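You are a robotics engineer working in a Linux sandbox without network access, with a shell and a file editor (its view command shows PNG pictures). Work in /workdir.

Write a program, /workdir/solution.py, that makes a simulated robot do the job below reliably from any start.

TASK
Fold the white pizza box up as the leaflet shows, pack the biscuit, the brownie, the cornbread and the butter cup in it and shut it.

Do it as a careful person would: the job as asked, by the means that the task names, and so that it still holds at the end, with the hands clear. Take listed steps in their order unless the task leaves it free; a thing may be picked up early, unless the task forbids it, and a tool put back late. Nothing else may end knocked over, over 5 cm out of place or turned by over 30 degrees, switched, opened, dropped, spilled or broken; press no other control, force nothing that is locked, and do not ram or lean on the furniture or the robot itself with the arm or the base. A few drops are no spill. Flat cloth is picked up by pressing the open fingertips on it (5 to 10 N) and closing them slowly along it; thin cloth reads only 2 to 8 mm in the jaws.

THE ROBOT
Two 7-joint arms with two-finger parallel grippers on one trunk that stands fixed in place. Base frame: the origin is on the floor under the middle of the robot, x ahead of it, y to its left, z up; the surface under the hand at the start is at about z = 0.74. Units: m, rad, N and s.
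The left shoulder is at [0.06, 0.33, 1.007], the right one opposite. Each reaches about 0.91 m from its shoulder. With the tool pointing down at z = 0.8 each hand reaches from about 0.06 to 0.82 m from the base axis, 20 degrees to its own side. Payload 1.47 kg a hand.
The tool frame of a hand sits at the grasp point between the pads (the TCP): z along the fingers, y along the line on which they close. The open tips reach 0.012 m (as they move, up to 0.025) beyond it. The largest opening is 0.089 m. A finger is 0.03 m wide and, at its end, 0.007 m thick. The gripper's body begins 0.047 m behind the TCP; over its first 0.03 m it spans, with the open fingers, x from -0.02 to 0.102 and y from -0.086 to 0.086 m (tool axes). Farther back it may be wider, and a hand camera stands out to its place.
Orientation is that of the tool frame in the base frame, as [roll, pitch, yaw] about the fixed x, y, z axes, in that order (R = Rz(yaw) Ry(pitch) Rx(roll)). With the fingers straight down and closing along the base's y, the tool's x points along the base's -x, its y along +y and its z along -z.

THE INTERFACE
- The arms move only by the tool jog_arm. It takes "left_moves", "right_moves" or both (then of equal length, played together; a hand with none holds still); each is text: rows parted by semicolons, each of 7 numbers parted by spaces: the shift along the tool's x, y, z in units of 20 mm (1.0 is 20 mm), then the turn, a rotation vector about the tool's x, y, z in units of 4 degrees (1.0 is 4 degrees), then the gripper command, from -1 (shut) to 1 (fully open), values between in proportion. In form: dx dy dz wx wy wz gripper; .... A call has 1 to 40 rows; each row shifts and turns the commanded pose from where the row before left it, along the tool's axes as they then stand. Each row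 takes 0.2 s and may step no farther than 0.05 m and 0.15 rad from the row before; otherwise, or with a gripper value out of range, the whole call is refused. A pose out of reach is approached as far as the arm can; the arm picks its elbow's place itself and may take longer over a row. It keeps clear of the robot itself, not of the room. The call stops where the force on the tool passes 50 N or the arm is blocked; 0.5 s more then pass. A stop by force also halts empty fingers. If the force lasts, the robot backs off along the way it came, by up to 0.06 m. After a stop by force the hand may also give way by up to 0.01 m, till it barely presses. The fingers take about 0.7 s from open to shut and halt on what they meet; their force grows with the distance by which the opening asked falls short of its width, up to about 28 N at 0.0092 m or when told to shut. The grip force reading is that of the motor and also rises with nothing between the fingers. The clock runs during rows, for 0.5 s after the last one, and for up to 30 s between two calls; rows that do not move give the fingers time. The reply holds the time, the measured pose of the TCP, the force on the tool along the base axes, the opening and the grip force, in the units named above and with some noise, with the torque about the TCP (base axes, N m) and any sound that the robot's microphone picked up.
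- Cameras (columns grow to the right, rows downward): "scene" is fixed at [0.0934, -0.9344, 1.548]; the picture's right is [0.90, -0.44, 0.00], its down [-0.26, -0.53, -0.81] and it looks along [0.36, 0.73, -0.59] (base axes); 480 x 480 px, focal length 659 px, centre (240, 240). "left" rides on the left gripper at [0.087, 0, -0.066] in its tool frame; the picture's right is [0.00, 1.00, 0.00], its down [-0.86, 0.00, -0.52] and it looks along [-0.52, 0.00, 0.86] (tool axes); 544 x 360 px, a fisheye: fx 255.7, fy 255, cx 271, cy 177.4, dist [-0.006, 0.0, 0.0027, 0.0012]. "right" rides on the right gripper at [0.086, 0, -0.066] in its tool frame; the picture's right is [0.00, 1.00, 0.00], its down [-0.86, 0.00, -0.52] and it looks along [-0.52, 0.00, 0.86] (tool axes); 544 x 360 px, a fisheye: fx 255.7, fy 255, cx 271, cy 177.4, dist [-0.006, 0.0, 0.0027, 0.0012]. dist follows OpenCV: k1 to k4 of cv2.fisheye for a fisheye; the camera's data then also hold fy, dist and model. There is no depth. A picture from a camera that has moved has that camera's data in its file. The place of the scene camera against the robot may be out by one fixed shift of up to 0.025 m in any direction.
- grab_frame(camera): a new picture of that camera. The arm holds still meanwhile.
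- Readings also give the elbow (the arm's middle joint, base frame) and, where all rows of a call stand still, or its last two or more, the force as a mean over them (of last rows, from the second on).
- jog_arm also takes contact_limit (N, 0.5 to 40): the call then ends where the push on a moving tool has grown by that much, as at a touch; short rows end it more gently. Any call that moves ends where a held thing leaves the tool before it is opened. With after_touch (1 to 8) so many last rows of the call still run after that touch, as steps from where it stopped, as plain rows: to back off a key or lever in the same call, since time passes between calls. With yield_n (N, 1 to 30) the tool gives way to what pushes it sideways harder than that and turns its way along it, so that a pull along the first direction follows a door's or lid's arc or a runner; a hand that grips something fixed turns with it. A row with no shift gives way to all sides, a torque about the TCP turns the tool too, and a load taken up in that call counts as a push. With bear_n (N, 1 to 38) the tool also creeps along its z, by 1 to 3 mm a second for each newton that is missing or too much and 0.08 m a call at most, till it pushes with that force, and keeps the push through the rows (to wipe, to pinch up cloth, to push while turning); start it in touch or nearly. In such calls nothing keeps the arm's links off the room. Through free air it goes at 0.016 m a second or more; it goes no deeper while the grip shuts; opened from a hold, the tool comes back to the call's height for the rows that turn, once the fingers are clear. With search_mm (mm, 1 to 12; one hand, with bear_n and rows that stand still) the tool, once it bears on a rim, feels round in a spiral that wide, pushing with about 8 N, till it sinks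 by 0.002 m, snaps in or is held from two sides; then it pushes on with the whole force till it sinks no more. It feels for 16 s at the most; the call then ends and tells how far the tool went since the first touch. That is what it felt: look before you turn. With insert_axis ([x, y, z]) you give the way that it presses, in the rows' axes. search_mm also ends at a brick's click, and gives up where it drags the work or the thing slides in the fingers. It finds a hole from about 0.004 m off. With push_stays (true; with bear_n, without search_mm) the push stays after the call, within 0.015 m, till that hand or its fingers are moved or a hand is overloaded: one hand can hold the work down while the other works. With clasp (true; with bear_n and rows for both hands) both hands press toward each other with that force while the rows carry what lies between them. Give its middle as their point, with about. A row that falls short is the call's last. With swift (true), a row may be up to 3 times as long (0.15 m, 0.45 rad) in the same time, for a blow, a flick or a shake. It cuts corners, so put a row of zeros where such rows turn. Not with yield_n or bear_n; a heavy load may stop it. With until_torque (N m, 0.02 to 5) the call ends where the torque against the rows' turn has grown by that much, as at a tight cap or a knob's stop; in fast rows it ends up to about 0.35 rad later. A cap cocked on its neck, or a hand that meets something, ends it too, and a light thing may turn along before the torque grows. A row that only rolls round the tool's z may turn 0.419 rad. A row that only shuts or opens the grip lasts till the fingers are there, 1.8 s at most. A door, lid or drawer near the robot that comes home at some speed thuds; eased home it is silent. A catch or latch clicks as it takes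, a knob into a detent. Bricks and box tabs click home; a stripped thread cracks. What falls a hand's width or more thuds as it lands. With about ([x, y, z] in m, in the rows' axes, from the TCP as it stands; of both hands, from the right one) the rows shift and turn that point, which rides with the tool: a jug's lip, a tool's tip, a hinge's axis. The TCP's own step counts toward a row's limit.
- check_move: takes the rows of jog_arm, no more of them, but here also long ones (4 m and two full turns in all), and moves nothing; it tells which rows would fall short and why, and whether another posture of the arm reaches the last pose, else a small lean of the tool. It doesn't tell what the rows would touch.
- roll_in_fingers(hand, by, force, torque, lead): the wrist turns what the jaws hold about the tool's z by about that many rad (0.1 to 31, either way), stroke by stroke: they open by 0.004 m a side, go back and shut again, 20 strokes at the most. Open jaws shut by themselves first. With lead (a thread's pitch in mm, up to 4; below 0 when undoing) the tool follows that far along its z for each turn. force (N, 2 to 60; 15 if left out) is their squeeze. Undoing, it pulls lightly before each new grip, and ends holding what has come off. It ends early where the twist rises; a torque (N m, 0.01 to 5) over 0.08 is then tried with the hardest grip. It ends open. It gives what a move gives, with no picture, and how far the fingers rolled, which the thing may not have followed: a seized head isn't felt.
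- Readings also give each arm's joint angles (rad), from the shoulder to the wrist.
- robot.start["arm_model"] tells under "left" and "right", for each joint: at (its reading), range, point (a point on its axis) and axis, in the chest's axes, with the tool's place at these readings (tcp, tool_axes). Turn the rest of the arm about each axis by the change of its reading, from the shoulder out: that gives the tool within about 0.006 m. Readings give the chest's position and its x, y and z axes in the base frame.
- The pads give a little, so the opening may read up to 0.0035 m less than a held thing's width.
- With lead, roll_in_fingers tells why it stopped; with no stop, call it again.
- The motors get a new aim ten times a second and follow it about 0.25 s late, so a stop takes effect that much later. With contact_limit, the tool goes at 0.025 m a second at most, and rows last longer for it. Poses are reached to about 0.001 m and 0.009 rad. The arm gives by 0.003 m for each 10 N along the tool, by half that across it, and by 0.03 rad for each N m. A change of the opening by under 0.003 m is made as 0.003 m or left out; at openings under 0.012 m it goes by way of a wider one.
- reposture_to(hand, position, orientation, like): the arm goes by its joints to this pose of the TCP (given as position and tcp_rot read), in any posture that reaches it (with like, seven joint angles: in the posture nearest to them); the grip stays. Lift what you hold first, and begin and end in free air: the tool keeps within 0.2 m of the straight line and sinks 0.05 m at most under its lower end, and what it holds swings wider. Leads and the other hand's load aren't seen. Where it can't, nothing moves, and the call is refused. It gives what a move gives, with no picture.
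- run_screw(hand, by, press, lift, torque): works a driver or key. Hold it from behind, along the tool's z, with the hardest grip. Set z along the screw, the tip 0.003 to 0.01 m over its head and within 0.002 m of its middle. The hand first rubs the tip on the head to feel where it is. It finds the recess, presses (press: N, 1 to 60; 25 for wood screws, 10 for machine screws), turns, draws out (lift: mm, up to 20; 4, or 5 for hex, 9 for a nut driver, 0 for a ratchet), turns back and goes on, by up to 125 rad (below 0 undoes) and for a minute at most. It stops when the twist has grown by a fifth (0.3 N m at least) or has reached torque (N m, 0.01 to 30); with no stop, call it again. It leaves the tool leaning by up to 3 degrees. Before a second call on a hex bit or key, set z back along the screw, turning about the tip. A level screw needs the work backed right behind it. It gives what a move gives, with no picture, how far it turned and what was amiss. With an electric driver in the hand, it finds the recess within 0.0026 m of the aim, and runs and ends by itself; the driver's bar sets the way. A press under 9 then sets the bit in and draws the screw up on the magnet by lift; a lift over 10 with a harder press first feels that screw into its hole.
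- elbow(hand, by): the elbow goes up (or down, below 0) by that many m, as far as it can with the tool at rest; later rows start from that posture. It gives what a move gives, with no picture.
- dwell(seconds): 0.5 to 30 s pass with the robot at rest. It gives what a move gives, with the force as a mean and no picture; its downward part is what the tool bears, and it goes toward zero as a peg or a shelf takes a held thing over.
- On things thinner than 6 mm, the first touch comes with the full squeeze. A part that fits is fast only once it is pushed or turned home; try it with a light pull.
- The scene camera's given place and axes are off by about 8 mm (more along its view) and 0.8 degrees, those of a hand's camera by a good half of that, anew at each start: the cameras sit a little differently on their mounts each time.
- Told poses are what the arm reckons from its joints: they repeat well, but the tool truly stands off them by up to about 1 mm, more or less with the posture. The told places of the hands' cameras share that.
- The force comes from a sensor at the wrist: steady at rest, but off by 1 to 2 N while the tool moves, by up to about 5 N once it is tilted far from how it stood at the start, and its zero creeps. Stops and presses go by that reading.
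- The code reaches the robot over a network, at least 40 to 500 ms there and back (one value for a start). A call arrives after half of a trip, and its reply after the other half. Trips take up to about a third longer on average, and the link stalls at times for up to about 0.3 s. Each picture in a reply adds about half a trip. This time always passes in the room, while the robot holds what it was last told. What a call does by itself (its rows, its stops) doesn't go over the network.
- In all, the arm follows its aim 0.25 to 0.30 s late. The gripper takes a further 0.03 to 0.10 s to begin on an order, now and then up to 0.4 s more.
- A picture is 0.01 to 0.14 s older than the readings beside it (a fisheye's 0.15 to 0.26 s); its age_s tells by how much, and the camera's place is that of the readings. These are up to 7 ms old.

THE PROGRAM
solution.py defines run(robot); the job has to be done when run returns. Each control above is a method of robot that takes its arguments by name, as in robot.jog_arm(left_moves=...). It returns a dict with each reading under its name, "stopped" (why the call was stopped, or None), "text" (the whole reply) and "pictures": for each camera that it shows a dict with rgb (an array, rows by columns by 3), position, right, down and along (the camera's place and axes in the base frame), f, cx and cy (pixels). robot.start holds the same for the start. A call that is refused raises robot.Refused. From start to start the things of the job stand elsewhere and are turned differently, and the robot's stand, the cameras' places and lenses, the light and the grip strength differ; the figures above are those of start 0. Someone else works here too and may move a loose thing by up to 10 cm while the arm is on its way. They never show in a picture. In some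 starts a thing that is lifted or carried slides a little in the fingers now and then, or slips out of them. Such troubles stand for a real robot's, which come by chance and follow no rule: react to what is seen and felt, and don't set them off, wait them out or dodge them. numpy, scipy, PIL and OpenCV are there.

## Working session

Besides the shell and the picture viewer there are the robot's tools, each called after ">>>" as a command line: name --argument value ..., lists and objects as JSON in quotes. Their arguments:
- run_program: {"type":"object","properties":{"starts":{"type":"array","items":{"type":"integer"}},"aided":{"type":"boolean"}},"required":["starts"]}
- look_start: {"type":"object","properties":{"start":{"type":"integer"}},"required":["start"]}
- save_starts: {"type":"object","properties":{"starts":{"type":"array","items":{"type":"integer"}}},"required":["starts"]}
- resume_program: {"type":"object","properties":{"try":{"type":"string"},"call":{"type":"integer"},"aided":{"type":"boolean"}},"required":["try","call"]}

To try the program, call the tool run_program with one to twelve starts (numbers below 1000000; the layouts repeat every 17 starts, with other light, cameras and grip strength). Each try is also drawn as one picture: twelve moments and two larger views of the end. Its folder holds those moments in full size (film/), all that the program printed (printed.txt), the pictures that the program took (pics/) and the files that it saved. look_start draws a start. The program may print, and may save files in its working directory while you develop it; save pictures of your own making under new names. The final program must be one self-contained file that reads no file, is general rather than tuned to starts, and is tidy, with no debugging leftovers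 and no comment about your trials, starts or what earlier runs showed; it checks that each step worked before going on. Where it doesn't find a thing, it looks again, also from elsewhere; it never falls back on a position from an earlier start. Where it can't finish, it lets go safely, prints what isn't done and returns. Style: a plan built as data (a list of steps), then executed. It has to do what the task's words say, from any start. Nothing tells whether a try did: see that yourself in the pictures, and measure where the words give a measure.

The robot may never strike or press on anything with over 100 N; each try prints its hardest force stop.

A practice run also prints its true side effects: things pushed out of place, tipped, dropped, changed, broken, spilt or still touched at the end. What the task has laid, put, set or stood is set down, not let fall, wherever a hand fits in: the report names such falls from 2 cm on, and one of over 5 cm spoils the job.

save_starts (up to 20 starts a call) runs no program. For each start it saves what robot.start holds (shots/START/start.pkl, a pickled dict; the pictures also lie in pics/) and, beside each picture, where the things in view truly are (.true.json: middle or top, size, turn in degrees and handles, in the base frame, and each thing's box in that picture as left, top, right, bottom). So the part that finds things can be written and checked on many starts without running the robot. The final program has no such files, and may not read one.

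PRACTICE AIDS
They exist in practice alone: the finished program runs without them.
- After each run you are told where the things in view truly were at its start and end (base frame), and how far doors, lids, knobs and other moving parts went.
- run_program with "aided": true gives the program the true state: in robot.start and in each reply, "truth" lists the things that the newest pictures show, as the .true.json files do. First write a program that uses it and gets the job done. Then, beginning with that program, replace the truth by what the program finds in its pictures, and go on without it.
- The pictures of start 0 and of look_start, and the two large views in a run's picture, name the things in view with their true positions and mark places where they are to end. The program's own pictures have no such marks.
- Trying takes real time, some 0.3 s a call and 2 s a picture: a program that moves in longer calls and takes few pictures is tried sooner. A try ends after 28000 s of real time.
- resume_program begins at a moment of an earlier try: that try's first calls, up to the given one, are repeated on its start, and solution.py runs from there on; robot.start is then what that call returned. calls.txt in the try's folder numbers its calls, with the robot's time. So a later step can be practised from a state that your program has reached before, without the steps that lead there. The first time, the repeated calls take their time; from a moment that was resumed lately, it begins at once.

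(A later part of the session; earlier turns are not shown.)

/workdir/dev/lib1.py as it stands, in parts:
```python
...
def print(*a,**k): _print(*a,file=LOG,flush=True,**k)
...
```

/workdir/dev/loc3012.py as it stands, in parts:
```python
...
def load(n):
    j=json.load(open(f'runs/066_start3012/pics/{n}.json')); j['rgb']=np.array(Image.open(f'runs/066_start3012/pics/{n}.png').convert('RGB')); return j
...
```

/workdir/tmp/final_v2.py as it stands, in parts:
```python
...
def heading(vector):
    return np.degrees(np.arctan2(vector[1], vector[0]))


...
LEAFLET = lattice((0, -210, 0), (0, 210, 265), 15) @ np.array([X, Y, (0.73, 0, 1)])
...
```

```bash
cd /workdir && cat dev/fake.py | cut -c1-260 | head -70; python3 - <<'EOF'
import pickle,numpy as np,glob
exec(open('/workdir/tmp/final_v2.py').read())
np.set_printoptions(precision=1,suppress=True)
for run in sorted(glob.glob('/workdir/runs/056*')+glob.glob('/workdir/runs/06[37]*')):
    R=pickle.load(open(run+'/rec.pkl','rb')); st=pickle.load(open(run+'/states.pkl','rb'))[2]
    fx=st['rig']['fixtures'][:len(LEAFLET)]; L=[(r['step'],*np.array(r['truth']['leaflet']['centre'][:2])*1000,r['truth']['leaflet']['yaw']) for r in R if 'leaflet' in r['truth']]
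    foot=fx[LEAFLET[:,2]==0]
    ch=[L[0]]+[b for a,b in zip(L,L[1:]) if a[1:]!=b[1:]]
    print(run[-12:],fx.mean(0),'%.1f'%(heading(foot[-1]-foot[0])-180),[tuple(int(x) for x in c) for c in ch])
print(R[3]['truth'].get('leaflet'))
EOF
```

```text
"""kinematic stand-in: reports reach problems and arm-arm clearance"""
import sys,os,pickle,numpy as np,traceback
from scipy.spatial.transform import Rotation as Rot
os.chdir('/workdir/tmp')
G={}; exec(open('../dev/lib1.py').read(),G); CH=G['CH']; tiplen=G['tiplen']
LAY=pickle.load(open('../dev/layouts.pkl','rb'))
def boxes(w):
    t=tiplen(w); z=lambda h:24.5-h
    return np.array([[-15,15,-12-w/2,12+w/2,t-45,t],[-15,15,-49-.42*w,49+.42*w,t-80,t-52],[-33,33,-52,52,z(175),z(71)],[70,102,-20,20,z(110),z(73)],[33,85,-8,8,z(150),z(110)],[-62,-30,-20,20,z(150),z(105)]])
def pts(B):
    g=np.array([[i,j,k] for i in (0,.25,.5,.75,1) for j in (0,.25,.5,.75,1) for k in (0,.33,.66,1)])
    return np.vstack([b[::2]+g*(b[1::2]-b[::2]) for b in B])
def shape(h,q,w):
    p,R,P,A=CH[h].fk(q); f=p-R[:,2]*175; k=p-R[:,2]*247
    seg=lambda a,b,n:a+np.linspace(0,1,n)[:,None]*(b-a)
    return p,R,boxes(w),np.vstack([seg(f,k,4),seg(k,P[5],4),seg(P[5],P[3],14),seg(P[3],P[1],8)])
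def sdf(s,X):
    p,R,B,C=s; x=(X-p)@R
    d=np.linalg.norm(np.maximum(np.maximum(B[:,None,::2]-x,x-B[:,None,1::2]),0),axis=2).min(0)
    return np.minimum(d,np.linalg.norm(X[:,None]-C,axis=2).min(1)-48)
NM=['fing','link','body','cam','mount','bbox']
def part(s,x):
    p,R,B,C=s; y=(x-p)@R; d=np.r_[np.linalg.norm(np.maximum(np.maximum(B[:,::2]-y,y-B[:,1::2]),0),axis=1),np.linalg.norm(x-C,axis=1)-48]; i=d.argmin()
    return NM[i] if i<6 else 'arm%d'%(i-6)
def clear(a,b):
    best=(999,None)
    for x,y in((a,b),(b,a)):
        X=np.vstack([x[0]+pts(x[2])@x[1].T,x[3]]); d=sdf(y,X); d[-len(x[3]):]-=48; i=d.argmin()
        if d[i]<best[0]: best=(d[i],X[i])
    return best[0],'L.%s/R.%s'%(part(a,best[1]),part(b,best[1]))
WHO={}
class Fake:
    class Refused(Exception): pass
    def __init__(s,n):
        s.start=pickle.load(open(f'../shots/{n}/start.pkl','rb')); T=dict(LAY[n])
        for k in G['SH']: T['white pizza box '+k]={'name':'white pizza box '+k,'now':0,'centre':None}
        del T['white pizza box lid']; s.n=n; s.truth=list(T.values()); s.start['truth']=s.truth; s.t=0
        s.q={h:np.array(s.start[h+'_joint angles']) for h in CH}; s.w={h:88.8 for h in CH}; s.rep={}
        s.pose={h:(np.array(s.start[h+'_position'])*1000,Rot.from_euler('xyz',s.start[h+'_tcp_rot']).as_matrix()) for h in CH}
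    def out(s,stop=None):
        o={'time':s.t,'stopped':stop,'text':'','truth':s.truth,'pictures':s.start['pictures']}
        for h,(p,R) in s.pose.items(): o.update({h+'_position':p/1000,h+'_tcp_rot':Rot.from_matrix(R).as_euler('xyz'),h+'_joint angles':s.q[h],h+'_gripper_width':s.w[h]/1000,h+'_wrist_force':[5,5,0],h+'_moment':[0,0,0],h+'_grasp_force':0})
        return o
    def put(s,h,p,R,like=None):
        q=np.array(s.q[h] if like is None else like); q[2]=0; s.pose[h]=(p,R); q2,e=CH[h].ik(p,R,q); s.q[h]=q2 if e*300<1 else q; return e
    def look(s,hs,e):
        tag='>'.join('%s:%d'%(f.name,f.lineno) for f in traceback.extract_stack() if f.filename=='sol' and f.name not in('send','go','fly','still'))
        r=s.rep.setdefault(tag,[999,0,0,0]); c=clear(*[shape(h,s.q[h],s.w[h]) for h in CH])
        if c[0]<r[0]: r[0]=c[0]; WHO[tag,s.n]=c[1]
        r[1]=max(r[1],e*300)
        for h in hs*int("posture" not in tag):
            P=CH[h].fk(s.q[h])[2]; r[2]=max(r[2],np.linalg.norm(P[5]-P[1])); r[3]=max(r[3],abs(np.degrees(s.q[h][6])))
            bad=(s.q[h]<CH[h].rng[:,0])|(s.q[h]>CH[h].rng[:,1])
            if bad.any(): r[1]=901+bad.argmax()
    def jog_arm(s,left_moves=None,right_moves=None,contact_limit=None,**kw):
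        M={h:[np.array(r.split(),float) for r in m.split(';')] for h,m in(('left',left_moves),('right',right_moves)) if m}; s.t+=1
        for i in range(len(list(M.values())[0])):
            e=0; s.t+=.2
            for h in M:
                r=M[h][i]; p,R=s.pose[h]; s.w[h]=(r[6]+1)*44.4; p=p+R@r[:3]*20; R=R@Rot.from_rotvec(np.radians(r[3:6]*4)).as_matrix(); e=max(e,s.put(h,p,R))
                if contact_limit:
                    s.t+=max(0,np.linalg.norm(r[:3])*20/25-.2)
                    if p[2]+R[2,2]*tiplen(s.w[h])-15*abs(R[2,0])-(6.3+s.w[h]/2)*abs(R[2,1])<740: return s.out('touch')
            s.look(list(M),e)
        return s.out()
    def reposture_to(s,hand,position,orientation,like=None):
        s.t+=5; s.look([hand],s.put(hand,np.array(position)*1000,Rot.from_euler('xyz',orientation).as_matrix(),like)); return s.out()
    def dwell(s,seconds): s.t+=seconds; return s.out()
    def grab_frame(s,camera): return s.out()
if __name__=='__main__':Traceback (most recent call last):
  File "<stdin>", line 8, in <module>
IndexError: list index out of range
```

```bash
cd /workdir && ls && cat mk.sh && cat mkfinal.py && wc -l src/*.py && cat src/f_lid.py
```

```text
dev
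lf.sh
lg.sh
lr.sh
mk.sh
mkfinal.py
pics
runs
shots
solution.py
src
start0
tmp
# usage: sh mk.sh [LAST] [run:step ...]
cd /workdir; cat src/*.py dev/devrun.py > tmp/all.py; cat src/a_head.py src/b_box.py src/c_see.py src/c2_things.py src/d_arm.py src/e_tray.py src/f_lid.py $(ls src/g_*.py 2>/dev/null) dev/devrun.py > solution.py; echo "LAST=${1:-99}" >> solution.py; [ $# -gt 0 ] && shift
python3 - "$@" <<'P'
import sys,pickle,zlib,base64
S=[]
for a in sys.argv[1:]:
    r,i=a.split(':'); st=pickle.load(open(f'runs/{r}/states.pkl','rb'))[int(i)]; S.append((int(i),st)); print(r,'call',st['call'])
if S: open('solution.py','a').write('RESUME=%r\n'%base64.b64encode(zlib.compress(pickle.dumps(S))))
P
import re,ast,sys
names='a_head b_box c_see c2_things d_arm e_tray f_lid g_run'.split()
parts=[]
for n in names:
    s=open(f'/workdir/src/{n}.py').read()
    s=s.replace(' or FAKE("wing")','')
    out=[]
    for l in s.split('\n'):
        if re.match(r'\s*(SAY|W|LOG|FOODLOG|PLANLOG)\(',l) or re.match(r'\s*DBG\[',l) or l.endswith('#DEV'): continue
        out.append(l.rstrip())
    parts.append('\n'.join(out).strip('\n'))
s='\n\n\n'.join(parts)+'\n'
open('/workdir/solution.py','w').write(s)
t=ast.parse(s)
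for i,l in enumerate(s.split('\n'),1):
    if len(l)>110: print('long',i,len(l),l.strip()[:70])
if '-d' in sys.argv: print([n.name for n in ast.walk(t) if isinstance(n,(ast.FunctionDef,ast.ClassDef)) and not ast.get_docstring(n) and n.end_lineno-n.lineno>2])
print(len(s.split('\n')),'lines', re.findall(r'SAY|DBG|LOG|FAKE|DEV',s))
   94 src/a_head.py
  147 src/b_box.py
  101 src/c2_things.py
  166 src/c_see.py
  382 src/d_arm.py
  431 src/e_tray.py
  385 src/f_lid.py
   90 src/g_run.py
 1796 total
# --------------------------------------------------------------------------------- folding the lid

def lid_frame(back, lid):
    """A point on the lid's crease, and axes across the lid, out of its inside and along it."""
    return point(0, -HALF_DEPTH - WALL * cos(back), HALF_CARD + WALL * sin(back)), rot(X, 90 - back - lid)


def wing_pose(side, back, lid, twist=0, along=150, opening=0):
    """The jaws round a wing of the lid, the fingers lying along its crease."""
    crease, axes = lid_frame(back, lid)
    turn = axes @ rot(Z, side * twist)
    tip = crease + axes @ point(side * LID_HALF_WIDTH, 0, along) + turn @ (24 * side * X)
    return Pose(tip, turn @ down(0, 20 if side == NEAR else 0, 180), opening)


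def hook_pose(angle, radius, opening):
    """The lower finger under the near wing, while lid and back wall lie in one plane at this angle."""
    turn = rot(X, 50)
    tip = point(-111, -HALF_DEPTH - radius * cos(angle), radius * sin(angle)) + turn @ Y * opening / 2
    return Pose(tip, turn @ down(0, 20, 180), opening)


def flap_pose(back, lid, bend=0, along=12, opening=0):
    """The jaws round the lid's flap."""
    crease, axes = lid_frame(back, lid)
    turn = axes @ rot(X, -bend)
    tip = crease + axes @ point(-20, 0, LID_LENGTH) + turn @ Z * along
    return Pose(tip, turn @ down(0, 10, 180), opening)


def hold_front(rig, u=0, z=17, leans=LEANS):
    """Hold the box by its front wall with the left hand."""
    left = rig.left
    if left.pinching:
        return
    look_over(rig, left)
    lean = left.least_lean(lambda lean: [ledge_pose(u, 80, lean)], leans)
    left.travel(ledge_pose(u, 62, lean, 34), 90)
    left.ease_to(ledge_pose(u, z, lean, 34))
    left.pinch("front wall", 12)


def view_lid(rig):
    """Measure how the back wall and the lid stand."""
    rig.right.release()
    rig.right.travel(rig.right.within_reach(Pose(point(30, -200, 290), down(-20), 0)), 290)
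    rig.locate(rig.right, loose=("back", "lid"))
    return rig.box.folds["back"], rig.box.folds["lid"]


def take_wing(right, side, back, lid):
    right.travel(wing_pose(side, back, lid, 0, 190, 50), 290)
    right.ease_to(wing_pose(side, back, lid, 0, 150, 50))
    right.pinch("wing")


def hook_lid(rig):
    """Tip the tray so that the lid leaves the table, slip a finger under the near wing and take it."""
    left, right = rig.left, rig.right
    right.release()
    right.travel(Pose(point(-40, -250, 130), down(0), 80), 130)
    hold_front(rig)
    level, pivot, tilt = left.pose, 98 * Y, rot(X, -12)
    left.move(Pose(pivot + tilt @ (level.tip - pivot), tilt @ level.turn), swing=2.5)
    right.travel(hook_pose(9, 232, 80), 150)
    right.move(hook_pose(11, 192, 80), step=10)
    SAY("under", right)
    left.move(level, swing=2.5)
    right.move(*[hook_pose(*row) for row in
                 ((22, 195, 70), (33, 196, 45), (41, 197, 24), (42, 197, 14), (40, 197, 14))], step=12)
    rig.box.folds.update(back=10, lid=0)
    right.pinch("wing")
    SAY("hooked")


def raise_lid(rig):
    """Lead the lid upright by its near wing, so that the back wall stays raised."""
    right = rig.right
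    if "back" in rig.box.folds and view_lid(rig)[0] > 15:
        hold_front(rig)
        take_wing(right, NEAR, *view_lid(rig))
    else:
        hook_lid(rig)
    right.move(*[wing_pose(NEAR, back, 8) for back in (40, 50, 60, 70, 82, 92)], step=15, swing=4)
    rig.box.folds.update(back=35, lid=0)
    rig.wait(6)
    right.check_pinch()
    right.move(*[wing_pose(NEAR, back, 2) for back in (85, 75, 66, 58)])
    SAY("raised")


def fold_wing(rig, side):
    """Take the wing between the jaws and twist it well past square."""
    right = rig.right
    if side == NEAR and right.pinching:
        back, lid = 58, 0
    else:
        hold_front(rig)
        back, lid = view_lid(rig)
        take_wing(right, side, back, lid)
    right.move(*[wing_pose(side, back, lid, twist) for twist in np.linspace(0, 100, 9)])
    rig.box.folds["wing", side] = 57
    rig.wait(5)
    right.check_pinch()
    right.move(wing_pose(side, back, lid, 80), wing_pose(side, back, lid, 59))
    right.release()


def fold_flap(rig):
    """Take the flap between the jaws and bend it well past square."""
    right = rig.right
    hold_front(rig)
    back, lid = view_lid(rig)
    right.travel(flap_pose(back, lid, 0, 60, 50), 290)
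    right.ease_to(flap_pose(back, lid, 0, 12, 50))
    right.pinch("flap")
    right.move(*[flap_pose(back, lid, bend) for bend in np.linspace(0, 100, 9)], swing=5)
    rig.box.folds["flap"] = 57
    rig.wait(5)
    right.check_pinch()
    right.move(flap_pose(back, lid, 80), flap_pose(back, lid, 58))
    view_lid(rig)


# ----------------------------------------------------------------------------------------- packing

SLOTS = [point(u, v, 2.8) for u in (-39, 39) for v in (36, -41)]


def food_pose(spot, azimuth, lean, opening=None):
    """The fingers either side of a food that stands on this spot."""
    turn, low = down(azimuth, lean, azimuth + 180), lean / 3
    return Pose(spot + (4 + (15 - low) * sin(lean)) * Z + low * turn[:, 0], turn, opening)


def plan_carry(rig, food, spots, spot_costs):
    """The easiest way to bring the food to one of the spots: cost, arm, pick pose, put pose."""
    place, obstacles = rig.box.place, rig.obstacles(without=food, box=True)
    x, y, yaw = rig.foods[food.name]
    source = local(point(x, y, TABLE + 2.8 * is_inside(rig, food, 90)), place)

    def cost(arm, pose, room):
        roll = wrap(heading(pose.turn[:, 0]) - arm.bearing(pose.tip)[1])
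        strain = max(arm.strain(pose, place), arm.strain(pose.moved(68 * Z), place))
        points = hand_at(pose._replace(opening=food.opening + room))
        return (10 * strain + abs(roll) / 30 + 10 * max(abs(roll) - 135, 0)
                + 3 * crowding(obstacles, points, place, 11))

    def misfit(spot, azimuth):
        askew = abs(sin(2 * azimuth)) * (food.period > 15)
        return 15 * askew + 2 * crowding(obstacles, spot + food.top @ rot(Z, -azimuth), place, 13)

    fits = [(spot, azimuth, extra + misfit(spot, azimuth))
            for spot, extra in zip(spots, spot_costs) for azimuth in range(-135, 180, 15)]
    fits = sorted(fits, key=lambda fit: fit[2])[:70]
    plans = []
    for arm in rig.arms:
        for lean in 0, 10, 20, 30, 38, 45:
            picks = [food_pose(source, yaw - place[2] + turn, lean) for turn in range(0, 360, food.period)]
            pick_cost, pick = min(((cost(arm, pose, 22), pose) for pose in picks), key=first)
            puts = [(food_pose(spot, azimuth, lean), extra) for spot, azimuth, extra in fits]
            put_cost, put = min(((cost(arm, pose, 9) + extra, pose) for pose, extra in puts), key=first)
            PLANLOG(arm.name, lean, pick_cost, put_cost)
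            plans.append((pick_cost + put_cost + lean ** 2 / 30, arm, pick, put))
    return min(plans, key=first)


def is_inside(rig, food, half_width):
    points = local(placed(food.top, rig.foods[food.name]), rig.box.place)
    return abs(points[:, :2] - (0, -2)).max() < half_width


def plan_packing(rig, food):
    """Straight into the tray if one hand can do that, else to a spot from which the right one can."""
    plan = plan_carry(rig, food, SLOTS, (0, 3, 12, 15))
    distance = rig.right.bearing(plan[2].tip)[0]
    if plan[0] < 70 or distance < 700:
        return plan
    spots = local(rig.free_spots, rig.box.place)
    spots = spots[abs(spots).max(1) > 130]
    relay = plan_carry(rig, food, spots, [max(rig.right.bearing(spot)[0] - 660, 0) for spot in spots])
    return relay if relay[0] < plan[0] - 50 and rig.right.bearing(relay[3].tip)[0] < distance - 50 else plan


def spot_food(rig, arm, food):
    """Look where the food is now, and tell whether that is where it was thought to be."""
    before, view = rig.foods[food.name], arm.look()
    place = find_food(view, food, before, 160)
    FOODLOG(rig, food, place, view)
    if place is None:
        if shows_food(view, food, food_rim(food, before)):
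            return True
        park(rig.right)
        search_table(rig, [food])
        return False
    rig.foods[food.name] = place
    turned = abs(wrap(place[2] - before[2], food.period))
    return np.linalg.norm(place[:2] - before[:2]) < 4 and turned < 8


def grip_gently(rig, arm, food, pose):
    """Close in small steps till the pads just bear; the jaws need a run-up of 3 mm for each."""
    for opening in food.opening - 0.45 * np.arange(9):
        arm.move(*[pose._replace(opening=opening + 5)] * 3)
        arm.move(*[pose._replace(opening=opening)] * 4)
        if arm.reading("grasp_force") >= food.grip:
            position, turn = arm.measured
            arm.load = Load(food, (food_rim(food, rig.foods[food.name]) - position) @ turn, pose)
            SAY(f"grip {opening:.1f} {arm.width:.1f} {arm.reading('grasp_force')}", arm)
            return
    arm.move(pose._replace(opening=food.opening + 15))
    raise Failed(f"the {food.name} is not between the fingers")


def reach_for(rig, arm, food, pose):
    """Bring the open fingers down round the food, unless it turns out to stand elsewhere."""
    opened = pose._replace(opening=food.opening + 22)
    park(rig.right if arm is rig.left else rig.left)
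    arm.release()
    arm.travel(opened.moved(55 * Z), 90 if arm is rig.left else 130)
    for height in 28, 0:
        if not spot_food(rig, arm, food):
            return False
        if arm.touches(opened.moved(height * Z), 3, 2 + height / 10):
            raise Failed(f"the fingers did not pass the {food.name}")
    return spot_food(rig, arm, food)


def carry(rig, food, make_plan):
    """Take the food from wherever it is found, set it down as planned and see where it stands."""
    for _ in range(6):
        _, arm, pick, put = make_plan()
        SAY(f"carry {arm.name} cost {_:.0f} {pick.tip} {put.tip} lean {np.degrees(np.arccos(-0.99999*pick.turn[2, 2])):.0f}")
        if reach_for(rig, arm, food, pick):
            break
    else:
        raise Failed(f"the {food.name} does not stay where it is seen")
    grip_gently(rig, arm, food, pick)
    arm.set_down(put)
    arm.move(Pose(put.tip + 70 * Z))
    x, y, _ = placed(put.tip, rig.box.place)[0]
    rig.foods[food.name] = point(x, y, heading(rig.axes @ put.turn[:, 0]))
    spot_food(rig, arm, food)


def make_room(rig, work):
    """Put a food aside if it bars the box from the places at which this work can be done."""
    cost, _ = plan_shift(rig, work, rig.obstacles())
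    if cost < 50:
        return
    better, goal, food = min(((*plan_shift(rig, work, rig.obstacles(without=food)), food)
                              for food in FOODS), key=first)
    if better < cost - 35:
        card = placed(box_surface(rig.box.folds), [rig.box.place, goal]).reshape(-1, 3)
        costs = np.maximum(100 - cKDTree(card).query(rig.free_spots)[0], 0) ** 2 / 20
        carry(rig, food, lambda: plan_carry(rig, food, local(rig.free_spots, rig.box.place), costs))


def pack(rig, food):
    """Carry the food, in stages if need be, till it is seen inside the tray."""
    for _ in range(3):
        carry(rig, food, lambda: plan_packing(rig, food))
        if is_inside(rig, food, 80):
            return
    raise Failed(f"the {food.name} is not in the tray")


# ---------------------------------------------------------------------------------------- shutting

BACKING = Pose(point(0, -111.6, 25.7), down(90, 25, -90), 70)
LID_LOWERED, LID_SHUT = 58, 89


def closing_frame(slope):
    """The lid's frame at this angle to the table; the back wall goes along till it is upright."""
    return lid_frame(min(slope, 89), max(slope - 89, 0))


def corner_pose(slope, along, lean, u=115, swivel=0, gap=0):
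    """The open right hand behind the lid: one finger on its outside, the other at the far wing."""
    crease, axes = closing_frame(slope)
    turn = axes @ rot(Z, swivel) @ rot(X, slope - 90 + lean) @ down(90)
    touch = crease + axes @ point(u - 85 * cos(swivel), -HALF_CARD - gap, along)
    return Pose(touch + turn @ point(-15, 42.5, 0), turn, 85)


def near_wing_pose(slope, u, depth):
    """The shut left fingers against the near wing, so far out from the lid's inside."""
    crease, axes = closing_frame(slope)
    turn = rot(X, -30) @ down(0, 20, 180)
    return Pose(crease + axes @ point(-u, depth, 135) - 15 * turn[:, 0], turn, 0)


def tuck_pose(slope, along, gap=0, dip=28, opening=50):
    """The open left hand with one finger on the lid; the other dips down in front of its flap."""
    crease, axes = lid_frame(90, slope - 90)
    turn = axes @ rot(X, 90 - dip) @ down(0, 15, 180)
    touch = crease + axes @ point(0, -HALF_CARD - gap, along)
    return Pose(touch + turn @ point(15, -opening / 2, 0), turn, opening)


def lead_wings_in(rig):
    """Push the lid over, squeeze its wings from both sides and lead them in between the walls."""
    left, right = rig.left, rig.right
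    park(left)
    view_lid(rig)
    hold_front(rig, -55, 31, [20])
    back, lid = view_lid(rig)
    slope = back + 0.7 * lid
    right.travel(corner_pose(slope, 215, 45, gap=28), 290)
    right.move(corner_pose(slope, 160, 45, gap=28))
    way = ((50, 160, 45), (65, 155, 45), (80, 145, 40), (95, 135, 35), (108, 135, 25),
           (120, 135, 20, 114, 11), (128, 135, 15, 112, 19))
    right.move(*[corner_pose(*row) for row in way if row[0] > slope], step=15, swing=5)
    rig.box.folds.update(back=55, lid=25)
    rig.wait(3)
    SAY("over", right)
    left.release()
    left.move(Pose(point(-125, 103, 95), opening=0), near_wing_pose(128, 125, 26),
              near_wing_pose(128, 108, 21))
    rig.move_both(near_wing_pose(128, 79, 27), corner_pose(128, 135, 15, 79, 21), 12)
    SAY("in", left, right)
    for slope in 133, 138, 143, 150:
        rig.move_both(near_wing_pose(slope, 79, 27), corner_pose(slope, 135, 12, 79, 21), 4)
        SAY(f"slope {slope}", right)
        if right.force[2] > 9 or FAKE("wing"):
            rig.move_both(near_wing_pose(128, 125, 26), corner_pose(120, 135, 20, 114, 11), 8)
            right.move(*[corner_pose(*row) for row in way[4:0:-1]], step=15, swing=5)
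            raise Failed("a wing stands on a side wall")
    rig.move_both(near_wing_pose(160, 100, 26), corner_pose(160, 135, 12, 100, 15), 6)
    rig.wait(3)
    right.move(corner_pose(160, 135, 12, 100, 15, 15), step=4)
    rig.box.folds.update({"back": 88, "lid": 70, **both("wing", 88)})
    right.move(right.pose.moved(point(15, -20, 45)), BACKING.moved(point(0, -27, 88)))
    left.move(left.pose.moved(point(-15, 0, 70)))


def watch_lid(rig, offset):
    """Measure the lowered lid's angle from in front, and from so far off the place behind the box."""
    rig.right.travel(BACKING.moved(offset), 110)
    rig.left.travel(rig.left.within_reach(OVERVIEW["left"]), 150)
    rig.locate(*rig.arms, loose=["lid"])
    return rig.box.folds["lid"]


def lower_lid(rig):
    """Bring the lid down so far that its wings hold it between the side walls."""
    if rig.box.folds["lid"] < LID_LOWERED:
        lead_wings_in(rig)
    if watch_lid(rig, point(0, -27, 88)) < LID_LOWERED:
        raise Failed("the wings do not hold the lid down")


def shut_lid(rig):
    """Back the box with the right hand; the left tucks the flap in and presses the lid home."""
    left, right = rig.left, rig.right
    right.move(BACKING.moved(-27 * Y), BACKING)
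    left.travel(tuck_pose(158, 176, 45), 160)
    left.move(tuck_pose(158, 176, 3))
    left.move(*[tuck_pose(160, along) for along in (161, 151, 141, 128)], step=4)
    SAY("tucked", left, right)
    left.move(*[tuck_pose(slope, 128) for slope in (164, 167, 169, 171)], step=4)
    SAY("lowered", left, right)
    if left.force[2] > 9:
        raise Failed("the flap stands on the front wall")
    left.move(*[tuck_pose(slope, 128, 0, dip, 60) for slope, dip in ((172.5, 18), (175, 10), (177, 0))],
              step=4, swing=3)
    SAY("deeper", left, right)
    left.move(tuck_pose(177, 128, 25, 0, 60), Pose(point(0, 65, 85), down(0, 15, 180), 0))
    SAY("caught")
    if left.touches(Pose(point(0, 65, 53)), 10, 4):
        raise Failed("the lid does not go down")
    rig.box.folds.update(lid=93, flap=87)
    rig.wait(5)
    SAY("pressed", left, right)
    right.move(BACKING.moved(-27 * Y))
    if watch_lid(rig, point(0, -50, 170)) < LID_SHUT:
        raise Failed("the lid does not stay shut")


def clear_hands(rig):
    for arm in rig.arms:
        park(arm)
```

```bash
cd /workdir && cat src/a_head.py src/b_box.py src/g_run.py
```

```text
"""Fold the pizza box up, pack the four foods in it and shut it.

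Lengths are in mm, angles in degrees and forces in N. Most places are given in the box's own frame:
the origin lies on the table under the middle of the box's floor, x runs from the near side wall to
the far one, y from the back wall to the front wall and z up.
"""
import re
from typing import Callable, NamedTuple, Optional

import cv2
import numpy as np
from scipy.ndimage import map_coordinates
from scipy.optimize import least_squares
from scipy.spatial import cKDTree
from scipy.spatial.transform import Rotation

X, Y, Z = np.eye(3)
NEAR, FAR = -1, 1
BACK, FRONT = -1, 1
TABLE = 740.0


class Failed(Exception):
    """A step did not have the effect that it should have."""


# ---------------------------------------------------------------------------------------- geometry

def first(items):
    return items[0]


def cos(angle):
    return np.cos(np.radians(angle))


def sin(angle):
    return np.sin(np.radians(angle))


def heading(vector):
    return np.degrees(np.arctan2(vector[1], vector[0]))


def wrap(angle, period=360):
    return (angle + period / 2) % period - period / 2


def unit(vector):
    return vector / np.linalg.norm(vector, axis=-1, keepdims=True)


def dot(vectors, others):
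    return (vectors * others).sum(-1)


def point(x, y, z):
    return np.array([x, y, z], float)


def rot(axis, angle):
    return Rotation.from_rotvec(axis * np.radians(angle)).as_matrix()


def placed(points, place):
    """Points of a thing in the base frame, for one place (x, y, yaw) on the table or for many."""
    x, y, yaw = np.moveaxis(np.asarray(place, float), -1, 0)[..., None]
    u, v, z = np.moveaxis(points, -1, 0)
    parts = x + u * cos(yaw) - v * sin(yaw), y + u * sin(yaw) + v * cos(yaw), TABLE + z
    return np.stack(np.broadcast_arrays(*parts), -1)


def local(points, place):
    """Points of the base frame in the frame of a thing at this place."""
    return (points - point(place[0], place[1], TABLE)) @ rot(Z, place[2])


def grid(middle, reach, step):
    """Places round a middle one, so far out and so finely spaced in x, y and yaw."""
    axes = [m + s * np.arange(-(r // s), r // s + 1) for m, r, s in zip(middle, reach, step)]
    return np.stack(np.meshgrid(*axes), -1).reshape(-1, 3)


def lattice(low, high, spacing):
    """Points that fill the block between two corners."""
    axes = [np.linspace(a, b, int(np.ceil(abs(b - a) / spacing)) + 1) for a, b in zip(low, high)]
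    return np.stack(np.meshgrid(*axes), -1).reshape(-1, 3)


def circle(radius, z):
    angles = np.arange(0, 360, 10)
    return np.column_stack([radius * cos(angles), radius * sin(angles), np.full(len(angles), z)])


# ----------------------------------------------------------------------------------------- the box

HALF_CARD = 1.4
HALF_WIDTH, HALF_DEPTH, WALL = 91.0, 96.5, 48.0
LID_HALF_WIDTH, LID_LENGTH = 87.0, 183.5


class Panel:
    """One convex piece of the flat blank, creased to its parent."""

    def __init__(self, parent, outward, corners):
        corners = np.array([(u, v, HALF_CARD) for u, v in corners])
        self.corners = corners[np.argsort(heading((corners - corners.mean(0)).T))]
        self.sides = np.roll(self.corners, -1, 0) - self.corners
        self.parent = parent
        self.axis = np.cross(outward, Z)
        self.pivot = corners[np.argmin(corners @ outward)]
        counts = np.round(np.linalg.norm(self.sides, axis=1) / 7).astype(int)
        self.along = np.repeat(unit(self.sides), counts, 0)
        self.outward = np.cross(self.along, Z)
        self.rim = np.array([corner + side * (i + 0.5) / count
                             for corner, side, count in zip(self.corners, self.sides, counts)
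                             for i in range(count)])
        face = lattice(corners.min(0), corners.max(0), 9)
        self.face = np.vstack([self.rim, face[self.covers(face)]])

    def covers(self, points):
        return (np.cross(self.sides, points[:, None] - self.corners)[..., 2] > 0).all(1)


def cut_blank():
    """The panels of the flat blank by name, each after its parent."""
    def across(parent, outward, *corners):
        return Panel(parent, outward, [(side * u, v) for u, v in corners for side in (NEAR, FAR)])

    panels = {
        "floor": across(None, Y, (91.5, -96.5), (91.5, 96.5)),
        "front": across("floor", Y, (91.5, 96.5), (91.5, 145)),
        "ledge": across("front", Y, (88.5, 145), (88.5, 152)),
        "inner": across("ledge", Y, (88, 152), (86, 196.7)),
        "back": across("floor", -Y, (91.5, -96.5), (91.5, -145)),
        "lid": across("back", -Y, (87.5, -145), (87.5, -328)),
        "flap": across("lid", -Y, (82, -328), (70.5, -367)),
    }
    wall = (91.5, -93), (139, -93), (139, 93), (91.5, 93)
    wing = (87.5, -150), (103, -158), (117, -176.5), (126.5, -194.5), (126.5, -305.5), (87.5, -320.5)
    tab = (32, 196.7), (69, 196.7), (66, 199.7), (35, 199.7)
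    for side in NEAR, FAR:
        panels["side", side] = Panel("floor", side * X, np.multiply(wall, (side, 1)))
        panels["wing", side] = Panel("lid", side * X, np.multiply(wing, (side, 1)))
        panels["tab", side] = Panel("inner", Y, np.multiply(tab, (side, 1)))
        for end, length in (BACK, 148.7), (FRONT, 152.6):
            ear = (94.7, 93), (137.2, 93), (137.2, length - 19), (127, length), (94.7, length)
            panels["ear", side, end] = Panel(("side", side), end * Y, np.multiply(ear, (side, end)))
    return panels


BLANK = cut_blank()


def both(kind, angle, *end):
    """The same fold for the near and the far panel of a kind."""
    return {(kind, side, *end): angle for side in (NEAR, FAR)}


def panel_frames(folds):
    """For each panel the turn and shift that take it from the flat blank to where it is folded."""
    frames = {None: (np.eye(3), np.zeros(3))}
    for name, panel in BLANK.items():
        turn, shift = frames[panel.parent]
        fold = rot(panel.axis, folds.get(name, 0))
        frames[name] = turn @ fold, shift + turn @ (panel.pivot - fold @ panel.pivot)
        yield (panel, *frames[name])


def box_surface(folds, names=BLANK):
    """Points all over these panels."""
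    return np.vstack([panel.face @ turn.T + shift
                      for name, (panel, turn, shift) in zip(BLANK, panel_frames(folds)) if name in names])


def name_creases():
    """For each rim point the crease that it lies on, or None where the card is cut."""
    creases = []
    for name, panel in BLANK.items():
        found = [None] * len(panel.rim)
        for other_name, other in BLANK.items():
            for i in np.flatnonzero(other.covers(panel.rim + panel.outward)):
                found[i] = name if other_name == panel.parent else other_name
        creases += found
    return creases


RIM_CREASES = 2 * name_creases()
RIM_IS_CUT = np.array([name is None for name in RIM_CREASES])
RIM_IS_OUTSIDE = np.repeat([False, True], len(RIM_CREASES) // 2)


def box_rims(folds):
    """Points on the rims of the inside and the outside, and the ways along, out of and off each face."""
    rims = [np.broadcast_arrays(panel.rim @ turn.T + shift, panel.along @ turn.T,
                                panel.outward @ turn.T, turn[:, 2] * face)
            for face in (1, -1) for panel, turn, shift in panel_frames(folds)]
    points, along, outward, normal = np.concatenate(rims, 1)
    return points + HALF_CARD * (normal + outward * ~RIM_IS_CUT[:, None]), along, outward, normal


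def behind_card(points, eye, folds):
    """Which of these points the box hides from the eye."""
    hidden = np.zeros(len(points), bool)
    for panel, turn, shift in panel_frames(folds):
        start, rays = (eye - shift) @ turn, (points - eye) @ turn
        share = (HALF_CARD - start[2]) / rays[:, 2]
        hidden |= (share > 0) & (share < 1) & panel.covers(start + rays * share[:, None])
    return hidden


# --------------------------------------------------------------------------------------- the hands

def tip_length(opening):
    """How far the fingertips stand beyond the TCP; they swing on an arc."""
    return np.sqrt(55.0 ** 2 - (opening / 2 - 9) ** 2) - 30.04


def hand_blocks(opening):
    """Corners of the body, camera, wrist, fingers and knuckles, from the fingertips in tool axes."""
    half, knuckle = opening / 2, 49 + 0.42 * opening
    blocks = [((-32, -52, -71), (32, 52, -170)), ((70, -20, -73), (102, 20, -110)),
              ((-62, -20, -105), (85, 20, -150)), ((-48, -48, -175), (48, 48, -300))]
    for side in -1, 1:
        blocks += [((-15, side * half, 0), (15, side * (half + 7), -10)),
                   ((-15, side * half, -10), (15, side * (half + 13), -55)),
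                   ((-15, side * half, -58), (15, side * knuckle, -80))]
    return np.array(blocks, float)


def hand_points(opening):
    return np.vstack([lattice(low, high, max(abs(high - low).min() / 2, 13))
                      for low, high in hand_blocks(opening)])


def behind_hand(points, eye, tip, turn, opening):
    """Which of these points a hand hides from the eye."""
    start, rays = (eye - tip) @ turn, (points - eye) @ turn
    shares = (hand_blocks(opening) - start) / rays[:, None, None]
    enter, leave = shares.min(2).max(2), shares.max(2).min(2)
    return ((0 < enter) & (enter < np.minimum(leave, 1))).any(1)
# ---------------------------------------------------------------------------------------- the plan

TRIES = 4
TRAY_WORK = [
    ("right", [side_lift(FAR).start]),
    ("right", [side_lift(FAR).start.moved(90 * Z)]),
    ("right", [SIDE_PINCH]),
    ("right", [ear_pose(NEAR, BACK, lean) for lean in (0, -10)]),
    ("left", [ear_pose(NEAR, FRONT, 0)]),
    ("left", [ear_pose(FAR, FRONT, lean) for lean in (0, 10, 20)]),
    ("left", SIDE_PRESS[FAR]),
    ("left", [front_lift(u).start for u in FRONT_SPOTS]),
    ("left", [roll_pose(53, 16, 0, 44, ease=8)]),
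]
LID_WORK = [
    ("right", [SIDE_PINCH]),
    ("right", [hook_pose(9, 232, 80)]),
    ("right", [wing_pose(NEAR, 58, 0)]),
    ("right", [wing_pose(FAR, 33, 0, 0, 195, 50)]),
    ("left", [Pose(point(0, 93, 77), down(0, 8, 180), 36)]),
]


class Step(NamedTuple):
    """One step of the job; its action checks its own effect and raises Failed if that is missing."""
    title: str
    action: Callable
    arguments: tuple = ()
    steps_back: int = 0     # how many earlier steps are done again when this one fails


PLAN = [
    Step("find the blank, the leaflet and the foods", survey),
    Step("fold the near side up", fold_side, (NEAR,)),
    Step("make room for the blank", make_room, (TRAY_WORK,)),
    Step("bring the blank within reach", shift_box, (TRAY_WORK,)),
    Step("fold the far side up", fold_side, (FAR,)),
    Step("turn the far back ear in", fold_ear, (FAR, BACK, 162)),
    Step("turn the near back ear in", fold_ear, (NEAR, BACK, 162)),
    Step("turn the far front ear in", fold_ear, (FAR, FRONT, 115)),
    Step("turn the near front ear in", fold_ear, (NEAR, FRONT, 115)),
    Step("raise the front wall", raise_front),
    Step("roll it over the ears", roll_front),
    Step("seat its tabs", seat_tabs, steps_back=1),
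    Step("bring the lid within reach", shift_box, (LID_WORK,)),
    Step("raise the back wall and the lid", raise_lid),
    Step("fold the near wing in", fold_wing, (NEAR,)),
    Step("fold the far wing in", fold_wing, (FAR,)),
    Step("fold the flap in", fold_flap),
    *[Step(f"pack the {food.name}", pack, (food,)) for food in FOODS],
    Step("lower the lid with its wings inside", lower_lid),
    Step("tuck the flap in and press the lid shut", shut_lid, steps_back=1),
    Step("take the hands away", clear_hands),
]


def let_go(rig):
    """Free the working hand first and the holding one after it, and bring both into an easy posture."""
    for arm in sorted(rig.arms, key=lambda arm: bool(arm.pressing or arm.pinching)):
        for action in Arm.release, Arm.draw_back, park, lambda arm: arm.unwind(arm.parked):
            try:
                action(arm)
            except Failed as trouble:
                print(f"While the {arm.name} hand let go: {trouble}.")


def execute(rig, plan):
    """Do the steps in turn and try again those that fail. Returns the steps that are not done."""
    failures, index = [0] * len(plan), 0
    while index < len(plan):
        step = plan[index]
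        try:
            step.action(rig, *step.arguments)
            index += 1
        except Failed as trouble:
            print(f"Could not {step.title}: {trouble}.")
            let_go(rig)
            failures[index] += 1
            if failures[index] == TRIES:
                break
            index -= step.steps_back
    return plan[index:]


def run(robot):
    undone = execute(Rig(robot), PLAN)
    if undone:
        print("Not done: " + "; ".join(step.title for step in undone) + ".")
    else:
        print("The box is folded, packed and shut.")
```

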